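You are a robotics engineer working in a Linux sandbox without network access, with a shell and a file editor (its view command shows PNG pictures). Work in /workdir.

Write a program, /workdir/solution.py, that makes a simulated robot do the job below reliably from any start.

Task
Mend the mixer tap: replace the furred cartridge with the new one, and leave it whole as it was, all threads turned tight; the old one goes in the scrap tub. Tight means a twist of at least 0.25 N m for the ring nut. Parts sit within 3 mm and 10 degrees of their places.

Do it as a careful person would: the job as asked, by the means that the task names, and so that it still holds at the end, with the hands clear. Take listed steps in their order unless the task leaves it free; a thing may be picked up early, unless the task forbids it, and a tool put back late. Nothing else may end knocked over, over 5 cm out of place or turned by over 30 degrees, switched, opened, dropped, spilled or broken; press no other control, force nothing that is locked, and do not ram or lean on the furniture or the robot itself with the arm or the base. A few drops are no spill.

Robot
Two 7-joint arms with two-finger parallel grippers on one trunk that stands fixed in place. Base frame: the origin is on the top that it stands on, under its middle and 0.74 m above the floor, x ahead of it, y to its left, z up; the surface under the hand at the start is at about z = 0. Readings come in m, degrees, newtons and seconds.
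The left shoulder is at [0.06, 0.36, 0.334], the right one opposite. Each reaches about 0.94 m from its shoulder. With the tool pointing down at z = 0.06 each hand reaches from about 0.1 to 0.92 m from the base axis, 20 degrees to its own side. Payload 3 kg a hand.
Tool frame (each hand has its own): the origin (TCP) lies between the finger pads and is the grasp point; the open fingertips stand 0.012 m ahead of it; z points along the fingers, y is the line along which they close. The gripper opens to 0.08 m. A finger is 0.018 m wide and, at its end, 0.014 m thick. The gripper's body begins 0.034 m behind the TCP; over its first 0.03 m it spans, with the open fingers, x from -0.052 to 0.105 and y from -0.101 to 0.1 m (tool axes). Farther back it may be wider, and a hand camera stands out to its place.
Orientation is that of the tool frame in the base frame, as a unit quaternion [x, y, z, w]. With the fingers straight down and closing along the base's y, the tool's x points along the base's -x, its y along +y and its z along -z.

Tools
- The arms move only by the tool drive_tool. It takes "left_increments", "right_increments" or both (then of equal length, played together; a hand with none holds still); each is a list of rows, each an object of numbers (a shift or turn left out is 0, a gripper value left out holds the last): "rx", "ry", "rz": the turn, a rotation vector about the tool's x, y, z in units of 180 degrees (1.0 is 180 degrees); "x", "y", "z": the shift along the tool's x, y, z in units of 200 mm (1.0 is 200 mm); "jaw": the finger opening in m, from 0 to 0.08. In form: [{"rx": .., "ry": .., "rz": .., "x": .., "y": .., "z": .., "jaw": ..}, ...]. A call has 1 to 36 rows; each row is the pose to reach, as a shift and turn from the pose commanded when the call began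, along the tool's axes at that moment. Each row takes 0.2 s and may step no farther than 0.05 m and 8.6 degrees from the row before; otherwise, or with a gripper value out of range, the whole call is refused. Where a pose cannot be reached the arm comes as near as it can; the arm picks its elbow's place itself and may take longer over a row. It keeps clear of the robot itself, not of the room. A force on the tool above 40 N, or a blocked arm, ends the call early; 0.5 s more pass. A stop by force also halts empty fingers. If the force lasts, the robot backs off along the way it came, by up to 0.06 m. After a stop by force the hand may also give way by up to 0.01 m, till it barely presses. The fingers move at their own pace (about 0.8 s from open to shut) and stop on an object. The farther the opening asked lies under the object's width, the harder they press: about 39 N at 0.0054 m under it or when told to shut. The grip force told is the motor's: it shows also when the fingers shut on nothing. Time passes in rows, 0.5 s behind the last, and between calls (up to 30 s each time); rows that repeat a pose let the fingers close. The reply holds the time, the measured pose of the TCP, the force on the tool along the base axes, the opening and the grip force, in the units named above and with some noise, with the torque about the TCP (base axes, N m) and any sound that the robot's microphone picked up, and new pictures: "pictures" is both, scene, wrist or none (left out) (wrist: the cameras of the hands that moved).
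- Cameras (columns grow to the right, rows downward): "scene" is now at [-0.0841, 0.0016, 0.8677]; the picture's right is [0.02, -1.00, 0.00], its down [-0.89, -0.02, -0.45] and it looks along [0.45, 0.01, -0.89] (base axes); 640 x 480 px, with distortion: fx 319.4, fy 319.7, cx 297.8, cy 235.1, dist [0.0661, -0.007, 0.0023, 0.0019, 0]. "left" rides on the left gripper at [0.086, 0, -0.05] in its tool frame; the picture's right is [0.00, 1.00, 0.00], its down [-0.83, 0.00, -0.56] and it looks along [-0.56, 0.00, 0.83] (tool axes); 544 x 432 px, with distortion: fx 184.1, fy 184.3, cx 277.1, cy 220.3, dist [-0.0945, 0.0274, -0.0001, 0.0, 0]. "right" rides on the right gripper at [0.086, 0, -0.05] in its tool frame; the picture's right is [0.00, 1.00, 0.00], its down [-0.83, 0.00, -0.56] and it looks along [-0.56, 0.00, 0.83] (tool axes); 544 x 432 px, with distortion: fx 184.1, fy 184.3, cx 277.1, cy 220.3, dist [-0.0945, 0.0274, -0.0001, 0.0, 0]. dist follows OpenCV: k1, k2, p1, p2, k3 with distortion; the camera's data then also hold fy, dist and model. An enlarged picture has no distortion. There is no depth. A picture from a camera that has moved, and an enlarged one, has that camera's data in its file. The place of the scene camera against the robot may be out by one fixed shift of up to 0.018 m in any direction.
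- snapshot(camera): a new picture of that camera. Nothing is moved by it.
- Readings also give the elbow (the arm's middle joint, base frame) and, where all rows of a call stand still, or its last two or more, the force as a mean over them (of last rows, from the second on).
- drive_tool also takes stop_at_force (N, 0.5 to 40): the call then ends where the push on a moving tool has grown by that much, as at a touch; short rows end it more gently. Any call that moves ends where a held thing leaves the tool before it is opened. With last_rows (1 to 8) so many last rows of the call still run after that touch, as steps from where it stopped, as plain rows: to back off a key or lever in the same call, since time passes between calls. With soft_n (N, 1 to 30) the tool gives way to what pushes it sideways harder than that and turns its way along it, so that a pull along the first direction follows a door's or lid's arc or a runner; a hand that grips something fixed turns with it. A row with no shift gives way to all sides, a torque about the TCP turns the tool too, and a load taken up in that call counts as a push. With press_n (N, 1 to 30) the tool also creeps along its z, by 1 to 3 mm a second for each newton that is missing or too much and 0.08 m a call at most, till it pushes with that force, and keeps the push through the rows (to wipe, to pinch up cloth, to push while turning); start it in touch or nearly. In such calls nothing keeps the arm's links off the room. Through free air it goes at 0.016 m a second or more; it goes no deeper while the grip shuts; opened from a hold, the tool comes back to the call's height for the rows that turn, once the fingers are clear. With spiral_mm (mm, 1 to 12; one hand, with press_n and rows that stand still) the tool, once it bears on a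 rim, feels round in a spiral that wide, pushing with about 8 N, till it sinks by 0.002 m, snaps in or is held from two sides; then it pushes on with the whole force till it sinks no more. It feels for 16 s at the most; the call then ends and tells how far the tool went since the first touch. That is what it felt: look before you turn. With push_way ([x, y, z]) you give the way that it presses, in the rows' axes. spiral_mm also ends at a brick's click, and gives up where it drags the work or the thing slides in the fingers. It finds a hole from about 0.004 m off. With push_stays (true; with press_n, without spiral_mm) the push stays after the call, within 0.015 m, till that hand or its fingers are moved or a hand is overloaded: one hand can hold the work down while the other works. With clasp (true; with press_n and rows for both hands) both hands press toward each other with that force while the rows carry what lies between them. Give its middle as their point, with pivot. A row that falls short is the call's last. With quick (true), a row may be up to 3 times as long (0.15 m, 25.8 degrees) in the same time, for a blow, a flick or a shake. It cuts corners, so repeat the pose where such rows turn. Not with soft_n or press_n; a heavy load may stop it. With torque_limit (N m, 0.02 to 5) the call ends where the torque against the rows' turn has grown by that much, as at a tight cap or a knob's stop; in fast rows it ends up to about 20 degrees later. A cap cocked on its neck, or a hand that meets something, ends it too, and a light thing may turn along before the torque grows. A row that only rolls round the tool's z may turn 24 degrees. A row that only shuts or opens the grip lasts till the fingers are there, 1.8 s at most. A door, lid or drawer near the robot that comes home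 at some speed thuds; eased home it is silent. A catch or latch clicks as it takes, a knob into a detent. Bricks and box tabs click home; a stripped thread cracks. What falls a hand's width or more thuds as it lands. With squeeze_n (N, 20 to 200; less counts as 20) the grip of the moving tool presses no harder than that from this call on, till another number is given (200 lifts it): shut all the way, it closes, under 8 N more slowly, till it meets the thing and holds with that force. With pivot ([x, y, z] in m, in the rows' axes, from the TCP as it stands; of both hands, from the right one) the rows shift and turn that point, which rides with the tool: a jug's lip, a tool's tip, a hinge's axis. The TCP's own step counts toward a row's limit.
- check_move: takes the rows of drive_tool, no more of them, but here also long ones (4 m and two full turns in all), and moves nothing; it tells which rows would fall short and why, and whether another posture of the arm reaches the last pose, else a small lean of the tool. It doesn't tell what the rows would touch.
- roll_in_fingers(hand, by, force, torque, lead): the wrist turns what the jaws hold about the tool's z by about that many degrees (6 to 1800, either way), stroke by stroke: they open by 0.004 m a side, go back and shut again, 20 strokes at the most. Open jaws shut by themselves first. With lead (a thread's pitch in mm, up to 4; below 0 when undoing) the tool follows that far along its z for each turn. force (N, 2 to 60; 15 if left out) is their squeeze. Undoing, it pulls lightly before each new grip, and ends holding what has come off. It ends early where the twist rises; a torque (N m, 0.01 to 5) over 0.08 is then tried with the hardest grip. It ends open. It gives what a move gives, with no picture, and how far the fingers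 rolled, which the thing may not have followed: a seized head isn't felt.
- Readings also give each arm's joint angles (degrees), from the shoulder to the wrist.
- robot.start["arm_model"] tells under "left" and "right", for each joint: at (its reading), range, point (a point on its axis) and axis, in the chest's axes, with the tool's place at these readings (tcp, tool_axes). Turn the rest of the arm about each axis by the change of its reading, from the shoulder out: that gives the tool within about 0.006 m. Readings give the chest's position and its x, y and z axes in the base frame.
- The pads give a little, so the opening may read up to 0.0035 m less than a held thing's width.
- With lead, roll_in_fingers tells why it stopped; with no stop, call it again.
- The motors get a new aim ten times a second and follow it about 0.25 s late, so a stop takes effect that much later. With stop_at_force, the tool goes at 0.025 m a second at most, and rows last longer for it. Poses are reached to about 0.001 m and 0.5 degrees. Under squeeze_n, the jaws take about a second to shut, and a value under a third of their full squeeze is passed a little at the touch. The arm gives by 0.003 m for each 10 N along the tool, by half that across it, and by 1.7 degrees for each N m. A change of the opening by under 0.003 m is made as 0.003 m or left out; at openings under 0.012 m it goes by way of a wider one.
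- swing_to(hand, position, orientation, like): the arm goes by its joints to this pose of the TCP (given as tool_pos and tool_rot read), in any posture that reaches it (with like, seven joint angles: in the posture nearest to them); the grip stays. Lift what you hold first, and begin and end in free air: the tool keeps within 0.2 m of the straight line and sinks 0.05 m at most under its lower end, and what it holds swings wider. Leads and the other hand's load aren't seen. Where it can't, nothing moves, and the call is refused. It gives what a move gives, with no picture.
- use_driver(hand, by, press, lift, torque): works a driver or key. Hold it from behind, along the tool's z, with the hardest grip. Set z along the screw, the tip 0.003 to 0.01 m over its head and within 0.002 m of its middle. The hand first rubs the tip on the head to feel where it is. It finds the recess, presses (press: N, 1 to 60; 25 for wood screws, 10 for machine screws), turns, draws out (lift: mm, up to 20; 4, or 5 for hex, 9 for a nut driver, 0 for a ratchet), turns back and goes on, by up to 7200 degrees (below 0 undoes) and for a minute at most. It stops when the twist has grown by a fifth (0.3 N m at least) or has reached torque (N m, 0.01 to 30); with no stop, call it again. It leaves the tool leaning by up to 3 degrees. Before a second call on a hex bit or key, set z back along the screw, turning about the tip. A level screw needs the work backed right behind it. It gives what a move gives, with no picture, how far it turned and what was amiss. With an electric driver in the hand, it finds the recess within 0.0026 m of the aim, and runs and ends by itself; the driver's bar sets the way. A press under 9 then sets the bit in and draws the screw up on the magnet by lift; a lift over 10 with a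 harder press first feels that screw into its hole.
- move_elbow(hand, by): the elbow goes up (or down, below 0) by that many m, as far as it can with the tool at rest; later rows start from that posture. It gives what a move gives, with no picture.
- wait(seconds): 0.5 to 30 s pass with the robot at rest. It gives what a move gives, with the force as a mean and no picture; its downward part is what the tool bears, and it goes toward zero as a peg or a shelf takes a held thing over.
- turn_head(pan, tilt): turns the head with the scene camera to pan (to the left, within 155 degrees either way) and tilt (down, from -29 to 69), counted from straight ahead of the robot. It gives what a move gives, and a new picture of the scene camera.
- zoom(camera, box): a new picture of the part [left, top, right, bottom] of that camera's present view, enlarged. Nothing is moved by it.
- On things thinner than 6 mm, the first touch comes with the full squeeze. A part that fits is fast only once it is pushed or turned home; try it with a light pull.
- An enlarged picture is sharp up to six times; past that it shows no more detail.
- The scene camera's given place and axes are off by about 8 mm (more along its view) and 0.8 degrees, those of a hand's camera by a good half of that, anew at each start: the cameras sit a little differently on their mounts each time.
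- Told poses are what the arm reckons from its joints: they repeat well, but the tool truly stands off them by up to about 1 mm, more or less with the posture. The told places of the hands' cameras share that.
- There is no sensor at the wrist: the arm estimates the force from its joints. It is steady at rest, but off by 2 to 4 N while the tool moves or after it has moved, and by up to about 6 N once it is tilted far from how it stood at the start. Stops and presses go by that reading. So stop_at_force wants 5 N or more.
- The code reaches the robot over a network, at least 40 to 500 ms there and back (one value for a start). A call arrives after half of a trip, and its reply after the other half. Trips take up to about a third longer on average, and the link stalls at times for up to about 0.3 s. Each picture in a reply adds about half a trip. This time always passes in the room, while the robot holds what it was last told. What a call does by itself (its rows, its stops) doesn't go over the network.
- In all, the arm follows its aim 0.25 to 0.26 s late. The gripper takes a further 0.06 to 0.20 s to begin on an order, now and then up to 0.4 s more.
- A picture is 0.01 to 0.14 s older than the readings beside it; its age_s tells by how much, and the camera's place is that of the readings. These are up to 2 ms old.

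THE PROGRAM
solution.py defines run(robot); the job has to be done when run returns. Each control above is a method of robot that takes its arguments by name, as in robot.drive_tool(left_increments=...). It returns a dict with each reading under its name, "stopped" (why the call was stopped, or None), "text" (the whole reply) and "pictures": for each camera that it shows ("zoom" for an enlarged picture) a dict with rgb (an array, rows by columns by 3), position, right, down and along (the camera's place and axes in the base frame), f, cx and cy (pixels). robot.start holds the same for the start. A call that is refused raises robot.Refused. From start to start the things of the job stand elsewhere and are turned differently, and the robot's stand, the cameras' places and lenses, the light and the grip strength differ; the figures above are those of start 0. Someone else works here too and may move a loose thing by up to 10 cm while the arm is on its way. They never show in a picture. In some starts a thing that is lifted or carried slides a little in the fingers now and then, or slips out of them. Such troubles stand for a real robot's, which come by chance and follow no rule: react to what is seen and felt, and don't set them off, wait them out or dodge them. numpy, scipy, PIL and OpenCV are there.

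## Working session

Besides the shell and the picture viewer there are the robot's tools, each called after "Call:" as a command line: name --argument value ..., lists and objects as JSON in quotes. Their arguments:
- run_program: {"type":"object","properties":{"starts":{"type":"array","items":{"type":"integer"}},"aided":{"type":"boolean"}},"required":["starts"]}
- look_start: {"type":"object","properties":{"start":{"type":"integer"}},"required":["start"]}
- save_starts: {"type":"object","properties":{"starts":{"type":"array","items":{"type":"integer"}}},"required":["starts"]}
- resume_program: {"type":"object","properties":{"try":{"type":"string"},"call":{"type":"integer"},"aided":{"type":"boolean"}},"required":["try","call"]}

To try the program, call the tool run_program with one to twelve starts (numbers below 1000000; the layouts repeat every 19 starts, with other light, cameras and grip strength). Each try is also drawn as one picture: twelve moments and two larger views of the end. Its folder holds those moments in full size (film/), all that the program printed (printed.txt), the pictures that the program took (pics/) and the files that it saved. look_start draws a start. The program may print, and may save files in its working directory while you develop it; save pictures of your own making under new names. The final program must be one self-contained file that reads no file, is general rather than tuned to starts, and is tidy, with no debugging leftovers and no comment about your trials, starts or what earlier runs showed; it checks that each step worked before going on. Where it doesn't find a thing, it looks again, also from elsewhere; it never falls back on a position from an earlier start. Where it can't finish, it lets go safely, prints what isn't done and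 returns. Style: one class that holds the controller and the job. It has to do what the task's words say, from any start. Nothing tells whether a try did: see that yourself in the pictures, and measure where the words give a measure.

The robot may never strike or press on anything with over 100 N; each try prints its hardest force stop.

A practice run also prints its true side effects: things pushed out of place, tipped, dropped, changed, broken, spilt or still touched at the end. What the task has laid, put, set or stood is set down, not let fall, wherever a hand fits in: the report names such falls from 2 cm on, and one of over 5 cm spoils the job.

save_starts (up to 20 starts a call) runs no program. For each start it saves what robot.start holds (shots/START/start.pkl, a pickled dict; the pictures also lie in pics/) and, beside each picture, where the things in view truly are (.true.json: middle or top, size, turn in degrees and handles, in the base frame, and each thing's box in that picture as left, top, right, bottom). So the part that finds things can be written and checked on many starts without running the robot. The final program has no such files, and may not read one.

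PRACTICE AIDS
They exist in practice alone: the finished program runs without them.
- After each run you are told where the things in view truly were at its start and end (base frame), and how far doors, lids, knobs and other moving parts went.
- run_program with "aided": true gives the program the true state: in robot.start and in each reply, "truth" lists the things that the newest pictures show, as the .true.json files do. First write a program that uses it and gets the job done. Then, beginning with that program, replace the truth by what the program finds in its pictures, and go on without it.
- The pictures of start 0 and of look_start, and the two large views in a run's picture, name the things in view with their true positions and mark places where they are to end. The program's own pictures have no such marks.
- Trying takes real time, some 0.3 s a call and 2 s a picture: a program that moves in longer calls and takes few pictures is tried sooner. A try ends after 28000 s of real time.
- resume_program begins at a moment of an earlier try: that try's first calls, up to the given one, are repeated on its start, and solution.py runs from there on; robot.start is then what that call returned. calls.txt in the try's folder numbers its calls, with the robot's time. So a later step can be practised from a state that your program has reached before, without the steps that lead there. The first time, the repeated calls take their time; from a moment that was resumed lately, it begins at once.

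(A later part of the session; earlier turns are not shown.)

```bash
cd /workdir; sed -n 1,560p src/tap.py
```

```text
"""Replaces the cartridge of a mixer tap.

The right arm does the work. Lengths are in m and angles in degrees, save in SHAPES (mm). A place is a 4 x 4 frame;
a part's frame lies in its foot, on its axis, with lug or lever toward -x. A pose of the hand is
[x, y, z, yaw, lean], where lean turns it about the level line along which the fingers close.
"""
from contextlib import suppress
from functools import lru_cache

import cv2
import numpy as np
from scipy import ndimage
from scipy.optimize import least_squares
from scipy.spatial import ConvexHull
from scipy.spatial.transform import Rotation


# ---------------------------------------------------------------- geometry

def frame(position=(0, 0, 0), yaw=0.0, pitch=0.0):
    place = np.eye(4)
    place[:3, :3] = Rotation.from_euler('ZY', [yaw, pitch], degrees=True).as_matrix()
    place[:3, 3] = position
    return place


def nudge(shift, turn):
    place = frame(shift)
    place[:3, :3] = Rotation.from_rotvec(turn).as_matrix()
    return place


def tool_frame(pose):
    return frame(pose[:3], pose[3], 180 + pose[4])


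def apply(place, points):
    return np.asarray(points) @ place[:3, :3].T + place[:3, 3]


def within(place, points):
    return (np.asarray(points) - place[:3, 3]) @ place[:3, :3]


def wrap(angle, period=360):
    return (angle + period / 2) % period - period / 2


def yaw_of(place):
    return np.degrees(np.arctan2(-place[0, 1], place[1, 1]))


def tilt_of(place):
    return np.degrees(np.arccos(np.clip(place[2, 2], -1, 1)))


def bearing(position):
    return np.degrees(np.arctan2(position[1] - SHOULDER[1], position[0] - SHOULDER[0]))


def pose_of(place, near=None):
    """The pose of a tool frame, with its yaw wound to the middle of the wrist's range, or to near."""
    yaw = yaw_of(place)
    along = within(frame(yaw=yaw), place[:3, 2])
    near = bearing(place[:3, 3]) + 58 if near is None else near
    return np.r_[place[:3, 3], near + wrap(yaw - near), np.degrees(np.arctan2(-along[0], -along[2]))]


def raised(pose, by):
    return np.asarray(pose) + [0, 0, by, 0, 0]


def apart(one, other, per_degree):
    """The distance between poses, with each degree counted as a length."""
    return np.linalg.norm((one - other) * [1, 1, 1, per_degree, per_degree], axis=-1)


def grid(*axes):
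    return np.stack(np.meshgrid(*axes, indexing='ij'), -1).reshape(-1, len(axes))


def span(half, step):
    return np.arange(-round(half / step), round(half / step) + 1) * step


def between(start, goals, step, turn):
    """Poses that lead through the goals in even steps."""
    poses = []
    for goal in goals:
        change = np.asarray(goal) - start
        count = max(1, int(np.ceil(max(np.linalg.norm(change[:3]) / step, np.hypot(*change[3:]) / turn) - 1e-6)))
        poses += [start + change * (i + 1) / count for i in range(count)]
        start = poses[-1]
    return poses


def increments(base, poses, jaw=None):
    """Rows for drive_tool that lead from the tool frame base through the poses."""
    rows, last = [], np.zeros(3)
    for pose in poses:
        step = np.linalg.inv(base) @ tool_frame(pose)
        turn = Rotation.from_matrix(step[:3, :3]).as_rotvec() / np.pi
        around = turn - 2 * turn / max(np.linalg.norm(turn), 1e-9)
        last = min(turn, around, key=lambda option: np.linalg.norm(option - last))
        rows.append(dict(zip(('x', 'y', 'z', 'rx', 'ry', 'rz'), map(float, np.r_[step[:3, 3] / 0.2, last]))))
        if jaw is not None:
            rows[-1]['jaw'] = float(jaw)
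    return rows


# ---------------------------------------------------------------- the robot and the things

def lathe(*profile, x=0.0, y=0.0):
    return [(x + r * np.cos(angle), y + r * np.sin(angle), z) for r, z in profile for angle in np.radians(range(0, 360, 10))]


def prism(*profile):
    return [(i * half, j * half, z) for half, z in profile for i in (-1, 1) for j in (-1, 1)]


def slab(half, *profile):
    return [(x, side * half, z) for x, z in profile for side in (-1, 1)]


def cartridge(body, neck):
    return [(body, lathe((17.4, 0), (17.4, 40), (16.7, 41.8))),
            (neck, lathe((12.5, 41.8), (12.5, 56.5), (11.5, 58))),
            (neck, prism((4.5, 58), (4.5, 76.5), (3.5, 79))),
            ('dark', slab(3.5, (-16.5, 31.8), (-20.1, 31.8), (-20.1, 39.5), (-16.5, 39.5)))]


# Each part is a list of convex solids with their tones; a solid with no tone is a hollow in the others.
SHAPES = {
    'old cartridge': cartridge('furred', 'furred'),
    'new cartridge': cartridge('blue', 'white'),
    'nut': [('brass', lathe((24.3, 0), (24.3, 14.5))),
            (None, lathe((20.6, 0), (20.6, 11.5))), (None, lathe((13, 11.5), (13, 14.5)))],
    'dome': [('chrome', lathe((27.8, 0), (27.9, 26.2), (25, 31.1), (15.4, 34))),
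             (None, lathe((25.8, 0), (25.8, 27), (15.3, 34)))],
    'ring': [('red', lathe((12.2, 0), (12.2, 10))),
             (None, lathe((7.85, 0), (6.65, 1.2))), (None, lathe((6.65, 1.2), (6.65, 10)))],
    'adapter': [('white', prism((7.35, 0), (7.35, 11.6))), ('white', prism((7.45, 11.6), (7.45, 13.4), (6.4, 16))),
                (None, prism((4.7, 0), (4.7, 11)))],
    'handle': [('chrome', lathe((23, 0), (23, 28), (20, 31))),
               ('chrome', slab(8, (-19, 30), (-19, 21), (-95, 28), (-95, 35))),
               ('red', lathe((2.5, 31), (2.5, 31.1), x=-8, y=4)), ('blue', lathe((2.5, 31), (2.5, 31.1), x=-8, y=-4)),
               (None, lathe((13, 0), (9, 7)))],
}

# seat: height of the foot on the tap; grip, waist: height over the foot at which it is held, upright and fallen;
# proud: how far over its seat it may first bear; period: the turn after which it looks the same (0: round);
# sway: how far off its foot, and off its side, it may be let go.
CARTRIDGE = dict(seat=0.0953, height=0.079, width=0.0238, grip=0.058, waist=0.051, proud=0.004, period=360, sway=(13, 12))
PARTS = {
    'old cartridge': CARTRIDGE,
    'new cartridge': CARTRIDGE,
    'nut': dict(seat=0.1268, height=0.0145, width=0.048, grip=0.015, waist=0.007, proud=0.01, period=0, sway=(44, 4)),
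    'dome': dict(seat=0.118, height=0.034, width=0.0548, grip=0.025, waist=0.014, proud=0.006, period=0, sway=(32, 12)),
    'ring': dict(seat=0.153, height=0.01, width=0.024, grip=0.013, waist=0.005, proud=0.003, period=0, sway=(44, 15)),
    'adapter': dict(seat=0.163, height=0.016, width=0.0146, grip=0.016, waist=0.008, proud=0.0095, period=90, sway=(25, 20)),
    'handle': dict(seat=0.156, height=0.031, width=0.0458, grip=0.02, waist=0.003, proud=0.007, period=360, sway=(16, 12)),
}
COVERS = ['nut', 'dome', 'ring', 'adapter', 'handle']

# The other things, as boxes (x from, x to, y from, y to, bottom, top) in their own frames.
FIXTURES = {
    'tap': [(-0.051, 0.051, -0.066, 0.066, 0, 0.036), (-0.014, 0.014, -0.087, 0.087, 0, 0.03),
            (-0.124, 0, -0.015, 0.015, 0.05, 0.097), (-0.028, 0.028, -0.028, 0.028, 0, 0.118),
            (-0.022, 0.022, -0.022, 0.022, 0, 0.135)],
    'tub': [(-0.066, -0.058, -0.066, 0.066, 0, 0.04), (0.058, 0.066, -0.066, 0.066, 0, 0.04),
            (-0.066, 0.066, -0.066, -0.058, 0, 0.04), (-0.066, 0.066, 0.058, 0.066, 0, 0.04)],
    'leaflet': [(-0.0965 + 0.134 * (i / 12) ** 1.5, 0.1, -0.21, 0.21, 0, 0.265 * ((i + 1) / 12) ** 1.5) for i in range(12)],
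    'wall': [(0, 1, -2, 2, 0, 2)],
}

SHOULDER, LEFT_SHOULDER = np.array([0.06, -0.36]), np.array([0.06, 0.36])
MOUNT = np.array([[0, -0.8268, -0.5625, 0.0862], [1, 0, 0, 0], [0, -0.5625, 0.8268, -0.05], [0, 0, 0, 1]])
FINGERTIPS = np.array([(-0.009, 0, 0.012), (0.009, 0, 0.012)])
HEELS = np.array([(-0.052, 0, -0.0445), (0.105, 0, -0.043)])
BODY = np.r_[grid(span(0.032, 0.016), np.linspace(-0.101, 0.101, 15), [-0.034]),
             grid(np.linspace(-0.052, 0.105, 12), span(0.025, 0.025), [-0.034]),
             grid([-0.052, 0.052, 0.105], [-0.04, 0.04], [-0.1]), grid([-0.032, 0.032], [-0.101, 0.101], [-0.1]),
             grid(span(0.065, 0.065), span(0.065, 0.065), [-0.14, -0.22, -0.3])]
FOREARM = np.array([(0.16 * np.cos(angle), 0.16 * np.sin(angle), z)
                    for angle in np.radians(range(110, 251, 20)) for z in (0, 0.08)])

CELL = 0.005
CELLS = grid(0.42 + span(0.38, CELL), span(0.56, CELL), [0]).reshape(153, -1, 3)

# Points over the table to look down from; poses of the hand over the tap (ahead of its axis, height, turn) to measure it.
OUTLOOKS = [(0.3, -0.22), (0.3, 0.08), (0.44, -0.08), (0.32, 0.26), (0.24, -0.06), (0.5, -0.3), (0.45, 0.24)]
VIEWPOINTS = [(0, 0.28, 0), (0, 0.22, 0), (0.06, 0.23, 0), (0, 0.22, 90), (0.06, 0.23, 90), (0, 0.22, 180), (0, 0.27, 180)]

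# The freedoms of a fit (rows of shift and turn), and grades of its score.
FREE = np.eye(6)
UPRIGHT, LEVEL = FREE[[0, 1, 2, 5]], FREE[[0, 1, 5]]
FAINT, FAIR, GOOD, SURE = 0.33, 0.42, 0.52, 0.65


@lru_cache(maxsize=None)
def model(name):
    """A part's solids (sign, planes), its edge points (point, way, the normals on both sides) and toned points."""
    hulls = [(tone, ConvexHull(np.array(solid) / 1000)) for tone, solid in SHAPES[name]]
    solids = [(1 if tone else -1, np.unique(hull.equations.round(7), axis=0)) for tone, hull in hulls]
    edges, spots = [], []
    chance = np.random.default_rng(0)
    for tone, hull in hulls:
        normals, triangles = hull.equations[:, :3], hull.points[hull.simplices]
        for (one, corner), other in np.ndenumerate(hull.neighbors):
            start, end = np.delete(triangles[one], corner, 0)
            mouth = start[2] == end[2] and not 1e-6 < start[2] < PARTS[name]['height'] - 1e-6
            if other > one and normals[one] @ normals[other] < 0.9999 and (tone or mouth):
                length = np.linalg.norm(end - start)
                count = int(length / 0.0015 + chance.random())
                sides = normals[one], normals[other] if tone else -normals[one]
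                edges += [(start + (end - start) * (i + 0.5) / count, (end - start) / length, *sides) for i in range(count)]
        if tone:
            area = np.linalg.norm(np.cross(triangles[:, 1] - triangles[:, 0], triangles[:, 2] - triangles[:, 0]), axis=1)
            picked = triangles[chance.choice(len(area), 120, p=area / area.sum())]
            points = (chance.dirichlet([1, 1, 1], 120)[..., None] * picked).sum(1)
            for planes in (planes for sign, planes in solids if sign < 0):
                points = points[(points @ planes[:, :3].T + planes[:, 3]).max(1) > 0.0003]
            spots.append((tone, points))
    return solids, np.array(edges), spots


@lru_cache(maxsize=None)
def outline(name):
    """Points that trace a part's outside."""
    solids = [np.array(solid) / 1000 for tone, solid in SHAPES[name] if tone]
    return np.concatenate([solid[::3] if len(solid) > 30 else np.linspace(solid, solid[::-1], 4).reshape(-1, 3)
                           for solid in solids])


def centre_of(name, place):
    return apply(place, (0, 0, PARTS[name]['height'] / 2))


def turned(name, place, turn):
    """The place turned about the part's centre by a rotation vector in degrees."""
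    centre = centre_of(name, place)
    return nudge(centre, np.radians(turn)) @ frame(-centre) @ place


def box_round(name, place):
    """An upright box round a part, and its frame."""
    points = apply(place, outline(name))
    middle, sides, yaw = cv2.minAreaRect((points[:, :2] * 1000).astype(np.float32))
    x, y = np.array(sides) / 2000
    return frame(np.r_[middle, 0] / 1000, yaw), (-x, x, -y, y, points[:, 2].min(), points[:, 2].max())


def rests(name, point):
    """The places in which a part can lie still on a level top at a point, grouped by attitude."""
    attitudes = [(0, 0), (90, 0)] if PARTS[name] is CARTRIDGE else [(0, 0), (180, 0), (90, 0)]
    if name == 'handle':
        attitudes = [(0, 0), (-21.5, 0), (178, 0), (90, 99), (90, -99)]
    groups = []
    for pitch, spin in attitudes:
        yaws = range(0, 360 if pitch == 90 else PARTS[name]['period'] or 1, 6 if name == 'handle' else 10)
        places = [frame(yaw=yaw, pitch=pitch) @ frame(yaw=spin) for yaw in yaws]
        lowest = apply(places[0], outline(name))[:, 2].min()
        groups.append([frame(point - np.r_[centre_of(name, place)[:2], lowest]) @ place for place in places])
    return groups


def squeezed(name, grasp):
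    """A part's place in the tool frame once the fingers have squared it, by its sides or its ends, and their opening."""
    axis, by_ends = grasp[:3, 2], abs(grasp[1, 2]) > 0.72
    square = axis * ([0, 1, 0] if by_ends else [1, 0, 1])
    held_at = apply(grasp, (0, 0, PARTS[name]['height'] / 2 if by_ends else PARTS[name]['waist']))
    turn = Rotation.align_vectors([square], [axis])[0].as_rotvec()
    return nudge(held_at * [1, 0, 1], turn) @ frame(-held_at) @ grasp, PARTS[name]['height' if by_ends else 'width']


def landing(name, grasp):
    """How to set a held part down as nearly upright as the hand can lean: the hand's lean and height over the top,
    the quarter turns that the part then still lacks, and a cost. The old cartridge is laid as it comes."""
    leans = np.arange(-33, 72, 3) + np.degrees(np.arctan2(grasp[0, 2], -grasp[2, 2])) % 3
    ups = np.c_[np.sin(np.radians(leans)), 0 * leans, -np.cos(np.radians(leans))]
    heights = -(ups @ np.r_[apply(grasp, outline(name)), FINGERTIPS].T).min(1)
    tilts = np.degrees(np.arccos(np.clip(ups @ grasp[:3, 2], -1, 1)))
    lacking = np.round(tilts / 90)
    off = abs(tilts - np.where(lacking == 1, 90 if name == 'nut' else 86, 90 * lacking))
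    costs = abs(leans) / 2 + off + 1000 * (heights + ups @ centre_of(name, grasp))
    costs += 300 * lacking * (name != 'old cartridge')
    costs += 1000 * (off > np.where(lacking == 0, *PARTS[name]['sway'])) + 1e4 * (heights + (ups @ HEELS.T).min(1) < 0.002)
    best = costs.argmin()
    return leans[best], heights[best], lacking[best], costs[best]


def range_from(point):
    """Each table cell's distance from a point."""
    return np.linalg.norm(CELLS[..., :2] - point, axis=-1)


def at_ease(pose):
    """Whether the wrist is within its turn and not cramped against the shoulder."""
    wrist = apply(tool_frame(pose), (0, 0, -0.21))
    return -86 < pose[3] - bearing(pose) < 200 and np.linalg.norm(wrist[:2] - SHOULDER) > 0.3


# ---------------------------------------------------------------- pictures

def as_picture(shot, camera=None):
    if camera is None:
        camera = frame(shot['position'])
        camera[:3, :3] = np.array([shot['right'], shot['down'], shot['along']]).T
    return dict(rgb=shot['rgb'], camera=camera, focal=np.array([shot['f'], shot.get('fy', shot['f'])]),
                middle=np.array([shot['cx'], shot['cy']]), dist=shot.get('dist'))


def project(picture, points):
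    seen = within(picture['camera'], points)
    flat = seen[..., :2] / np.maximum(seen[..., 2:], 1e-3)
    if picture['dist'] is not None:
        square = np.minimum((flat ** 2).sum(-1, keepdims=True), 4)
        flat = flat * (1 + picture['dist'][0] * square + picture['dist'][1] * square ** 2)
    return flat * picture['focal'] + picture['middle']


def scale_at(picture, place):
    """Pixels per m at a place."""
    return picture['focal'][0] / max(within(picture['camera'], place[:3, 3])[2], 0.03)


def sample(image, pixels):
    """The image's values at the pixels; zero outside it."""
    flat = pixels.reshape(-1, 2).clip(-9, 9999).astype(np.float32)
    rows = np.pad(flat, ((0, 1024 - len(flat) % 1024), (0, 0))).reshape(-1, 1024, 2)
    values = cv2.remap(image, rows, None, cv2.INTER_LINEAR)
    return values.reshape(-1, *image.shape[2:])[:len(flat)].reshape(pixels.shape[:-1] + image.shape[2:])


def ramp(value, zero, one):
    return np.clip((value - zero) / (one - zero), 0, 1).astype(np.float32)


def light_of(picture):
    return np.log(cv2.GaussianBlur(picture['rgb'].astype(np.float32), (0, 0), 0.8) + 8)


def table_colour(picture):
    seen = sample(light_of(picture), project(picture, grid(np.arange(0.12, 0.42, 0.01), span(0.3, 0.01), [0])))
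    return np.median(seen[seen[:, 0] > 0], 0)


def tones(picture):
    """How well each pixel fits each tone, judged against the table's colour, which takes out the camera's cast."""
    if 'tones' not in picture:
        red, green, blue = np.moveaxis(light_of(picture) - picture['table'], -1, 0)
        warm, cool = red - green, blue - red
        neutral = ramp(cool, 0.04, 0.09) * ramp(cool, 0.4, 0.3)
        grain = cv2.blur(abs(green - cv2.GaussianBlur(green, (0, 0), 2)), (3, 3))
        smooth = ramp(green, -1.1, -0.8) * ramp(grain, 0.05, 0.025)
        mottle = np.sqrt(cv2.cornerMinEigenVal(cv2.GaussianBlur(green, (0, 0), 1), 13).clip(0))
        picture['tones'] = dict(
            table=ramp(abs(cool), 0.09, 0.04),
            bare=ramp(abs(cool), 0.11, 0.06) * ramp(abs(warm), 0.09, 0.05) * smooth,
            wood=ramp(warm, 0.06, 0.14) * ramp(green - blue, 0.02, 0.08) * ramp(warm, 0.5, 0.35),
            grey=ramp(cool, 0.09, 0.15) * ramp(cool, 0.4, 0.3) * ramp(green, -0.05, -0.25),
            pale=ramp(cool, 0.04, 0.09),
            blue=ramp(cool, 0.25, 0.45),
            red=ramp(warm, 0.35, 0.55),
            dark=ramp(green, -0.5, -0.8),
            brass=ramp(cool, -0.4, -0.6) * ramp(warm, 0.45, 0.3),
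            white=ramp(cool - 0.15 * green.clip(None, 0), 0.04, 0.09) * ramp(cool, 0.4, 0.3) * ramp(green, -0.7, -0.45),
            chrome=np.maximum(neutral, 0.4 * ramp(abs(cool), 0.1, 0.05)),
            furred=ramp(mottle, 0.008, 0.02) * ramp(cv2.blur(warm, (9, 9)), -0.015, 0.015) * ramp(warm, 0.3, 0.2))
    return picture['tones']


def template(name):
    """Where a large thing shows which tone: (tone, points, weight)."""
    def rim(x, y, z):
        return np.r_[grid([-x, x], span(y, y / 4), [z]), grid(span(x, x / 4), [-y, y], [z])]

    def page(ups, acrosses):
        return np.array([(-0.0965 + 0.134 * up, across, 0.265 * up) for up in ups for across in acrosses])

    if name == 'tub':
        return [('grey', rim(0.057, 0.057, 0.035), 0.4), ('grey', rim(0.035, 0.035, 0.02), 0.3),
                ('table', rim(0.082, 0.082, 0.02), 0.3)]
    if name == 'tap':
        return [('wood', rim(0.043, 0.058, 0.035), 0.5), ('wood', rim(0.03, 0.045, 0.035), 0.3),
                ('table', rim(0.068, 0.083, 0.02), 0.3)]
    ups = np.linspace(0.1, 0.6, 8)
    return [('pale', np.r_[page([0.03], span(0.2, 0.02)), page(ups, [-0.2, 0.2])], 0.4),
            ('table', np.r_[grid([-0.105], span(0.2, 0.02), [0]), page(ups, [-0.22, 0.22])], 0.4),
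            ('pale', page(np.linspace(0.1, 0.9, 6), np.linspace(-0.16, 0.16, 6)), 0.24)]


def spot(picture, name, centre, reach):
    """The best score and place of a large thing's template within reach of a centre."""
    def match(centres, yaw):
        seen = ((tone, project(picture, centres[:, None] + apply(frame(yaw=yaw), points)), weight)
                for tone, points, weight in template(name))
        return sum(weight * sample(tones(picture)[tone], pixels).mean(1) for tone, pixels, weight in seen)

    place = frame(centre)
    coarse = (span(reach[0], 0.012), span(reach[1], 0.012), span(45, 5 if name == 'leaflet' else 15))
    for xs, ys, yaws in (coarse, (span(0.021, 0.003), span(0.021, 0.003), span(9, 1.5))):
        centres, yaws = grid(xs, ys, [0]) + place[:3, 3], yaws + yaw_of(place)
        scores = np.array([match(centres, yaw) for yaw in yaws])
        turn, shift = np.unravel_index(scores.argmax(), scores.shape)
        place = frame(centres[shift], yaws[turn])
    return scores.max(), place


def in_sight(picture, name, place, points):
    """Which points of a part, given in its frame, are neither behind a solid of it nor sunk in the tap."""
    eye = within(place, picture['camera'][:3, 3])
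    x, y, z = within(picture['tap'], apply(place, points)).T
    clear = (np.hypot(x, y) > 0.0215) | (z > 0.134)
    covered = 0
    for sign, planes in model(name)[0]:
        slope = (eye - points) @ planes[:, :3].T + 1e-12
        cross = -(points @ planes[:, :3].T + planes[:, 3] + sign * 0.00003) / slope
        covered += sign * (np.where(slope > 0, cross, 1).min(1) - np.where(slope < 0, cross, 0).max(1).clip(0)).clip(0)
    return clear & (covered <= 0)


def contours(picture, name, place):
    """The edge points that a part would show, their pixels and their normals in the picture."""
    eye = within(place, picture['camera'][:3, 3])
    points, ways, one, other = model(name)[1].transpose(1, 0, 2)
    facing = [((eye - points) * normal).sum(1) > 0 for normal in (one, other)]
    shown = (facing[0] != facing[1]) | (facing[0] & ((one * other).sum(1) < 0.93))
    shown[shown] = in_sight(picture, name, place, points[shown])
    pixels = project(picture, apply(place, points[shown]))
    along = project(picture, apply(place, points[shown] + 0.0002 * ways[shown])) - pixels
    normals = along[:, ::-1] * [1, -1] / (np.linalg.norm(along, axis=1, keepdims=True) + 1e-9)
    return apply(place, points[shown]), pixels, normals


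def edginess(picture, blur, pixels, normals):
    """1 where the picture, blurred by so many pixels, has an edge with that normal; -1 where it has one across it."""
    blur = max(0.9, round(blur, 1))
    if blur not in picture:
        light = cv2.GaussianBlur(np.log(picture['rgb'].astype(np.float32) + 20), (0, 0), blur)
        light += 1.5 * (light - light.mean(2, keepdims=True))
        dx, dy = (cv2.Sobel(light, -1, *order, scale=blur / 8) for order in ((1, 0), (0, 1)))
        xx, xy, yy = (dx * dx).sum(2), (dx * dy).sum(2), (dy * dy).sum(2)
        strongest = cv2.dilate(xx + yy, np.ones((2 * int(1.5 * blur) + 1,) * 2, np.uint8))
        picture[blur] = np.dstack([xx - yy, 2 * xy]) / (strongest + 0.025 ** 2)[..., None]
    x, y = normals.T
    return (sample(picture[blur], pixels) * np.c_[x * x - y * y, 2 * x * y]).sum(-1)


def tone_fit(picture, name, place, shifts=np.zeros((1, 3))):
    """How well the picture has a part's main tone and all its tones at a place, for each shift of it."""
    fits = {}
    for tone, points in model(name)[2]:
        points = apply(place, points[in_sight(picture, name, place, points)][:30])
        seen = sample(tones(picture)[tone], project(picture, points + shifts[:, None]))
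        fits.setdefault(tone, []).append((seen.sum(1) + 1.5) / (len(points) + 3))
    means = [np.mean(fit, 0) for fit in fits.values()]
    return means[0], np.mean(means, 0)


def edge_fit(picture, name, place):
    """The edge points that a part would show, their pixels, and how well the picture has an edge at each."""
    scale = scale_at(picture, place)
    points, pixels, normals = contours(picture, name, place)
    offsets = span(1, 1 / 3)[:, None, None] * max(0.0004 * scale, 1)
    edges = edginess(picture, 0.0002 * scale, pixels + offsets * normals, normals).max(0).clip(0)
    if name == 'old cartridge':  # its fur drowns its edges, but marks its outline
        one, other = (sample(tones(picture)['furred'], pixels + side * scale * normals) for side in (-0.003, 0.003))
        edges += 0.35 * abs(one - other)
    return points, pixels, edges


def mark_edges(picture, name, place):
    """How well the picture has an edge at each point of a small mark: a cartridge's lug, or the mouth in a part's foot."""
    points, _, edges = edge_fit(picture, name, place)
    x, y, z = within(place, points).T
    return edges[x < -0.0178 if PARTS[name] is CARTRIDGE else (z < 0.0001) & (np.hypot(x, y) < 0.46 * PARTS[name]['width'])]


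def quality(pictures, name, place):
    """How well the pictures show a part at a place, from 0 to about 1."""
    scores = []
    for picture in pictures:
        _, pixels, edges = edge_fit(picture, name, place)
        framed = ((pixels > 0) & (pixels < picture['rgb'].shape[1::-1])).all(1).sum()
        main, overall = np.ravel(tone_fit(picture, name, place))
        toned = 0.6 * (1 + min(overall, 0.9)) * min(0.3 + 2 * main, 1)
        scores.append(edges.sum() / max(framed, 0.6 * len(pixels), 1) * toned)
    return np.mean(scores)


def refine(pictures, name, place, freedoms):
    """Draws a part's edges onto those of the pictures along the freedoms (rows of shift and turn): score, place."""
    offsets = span(1, 1 / 12)
    stiffness = np.diag(np.where(freedoms[:, 3:].any(1), 0.004, 0.1) ** 2)
    for reach in (0.003, 0.002, 0.0012, 0.0007, 0.0007):
        centre, rows = centre_of(name, place), []
        for picture in pictures:
            scale = scale_at(picture, place)
            points, pixels, normals = contours(picture, name, place)
            profile = edginess(picture, 0.0002 * scale, pixels + offsets[:, None, None] * normals * reach * scale, normals)
            profile *= np.exp(-offsets ** 2 / 2)[:, None]
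            moved = np.array([project(picture, points + 1e-5 * (way[:3] + np.cross(way[3:], points - centre)))
                              for way in freedoms])
            slopes = ((moved - pixels) * normals).sum(-1) / (1e-5 * scale)
            rows.append(np.r_[[offsets[profile.argmax(0)] * reach, profile.max(0).clip(0) ** 2], slopes])
        rows = np.hstack(rows)
        found, trust, slopes, step = rows[0], rows[1], rows[2:], np.zeros(len(freedoms))
        for _ in range(6):
            weight = trust / (1 + ((found - step @ slopes) / (0.35 * reach)) ** 2)
            step = np.linalg.solve(slopes * weight @ slopes.T + stiffness, slopes * weight @ found)
        shift, turn = np.split(step @ freedoms, 2)
        if not PARTS[name]['period']:
            turn -= place[:3, 2] * (turn @ place[:3, 2])
        place = frame(shift) @ turned(name, place, np.degrees(turn))
    return quality(pictures, name, place), place


def search(pictures, name, places, shifts, freedoms, count=4):
    """The best score and place among the places, each tried at all the shifts."""
    found = []
    for place in places:
        scores = 0
        for picture in pictures:
            points, _, normals = contours(picture, name, place)
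            some = slice(None, None, len(points) // 90 + 1)
            pixels = project(picture, points[some] + shifts[:, None])
            edges = edginess(picture, 0.0012 * scale_at(picture, places[0]), pixels, normals[some])
            scores += edges.sum(1) / max(pixels.shape[1], 1) + 0.4 * tone_fit(picture, name, place, shifts)[1]
        for _ in range(3):
            best = scores.argmax()
            found.append((scores[best], frame(shifts[best]) @ place))
            scores[np.linalg.norm(shifts - shifts[best], axis=1) < 0.005] = -9
    found.sort(key=lambda fit: -fit[0])
    return best_of(refine(pictures, name, place, freedoms) for _, place in found[:count])


def best_of(fits, favourite=None):
    """The fit with the best score; a favourite yields only to a clearly better one."""
    best = max(fits, key=lambda fit: fit[0])
    return favourite if favourite and favourite[0] > best[0] - 0.04 else best


def by_mark(pictures, name, fit):
    """The fit, turned to where the part's small mark shows, if it has one."""
    score, place = fit
    if name in ('nut', 'ring', 'adapter'):
        ends = [place, place @ frame((0, 0, PARTS[name]['height']), pitch=180)]
        return score, max(ends, key=lambda end: sum((mark_edges(picture, name, end) - 0.36).sum() for picture in pictures))
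    if PARTS[name] is CARTRIDGE:
        freedoms = np.r_[LEVEL, [np.r_[0, 0, 0, place[:3, 2]]]]
        fits = [refine(pictures, name, place @ frame(yaw=spin), freedoms) for spin in range(0, 360, 15)]
        return max(fits, key=lambda fit: fit[0] + 0.3 * np.r_[mark_edges(pictures[0], name, fit[1]), 0, 0, 0].mean())
    return fit


def identify(pictures, name, point, reach):
    """The score and place of a part that rests on the top at about a point, in the attitude that explains most edges."""
    def evidence(fit):
        return (fit[0] - 0.27) * sum(len(contours(picture, name, fit[1])[0]) for picture in pictures)
```

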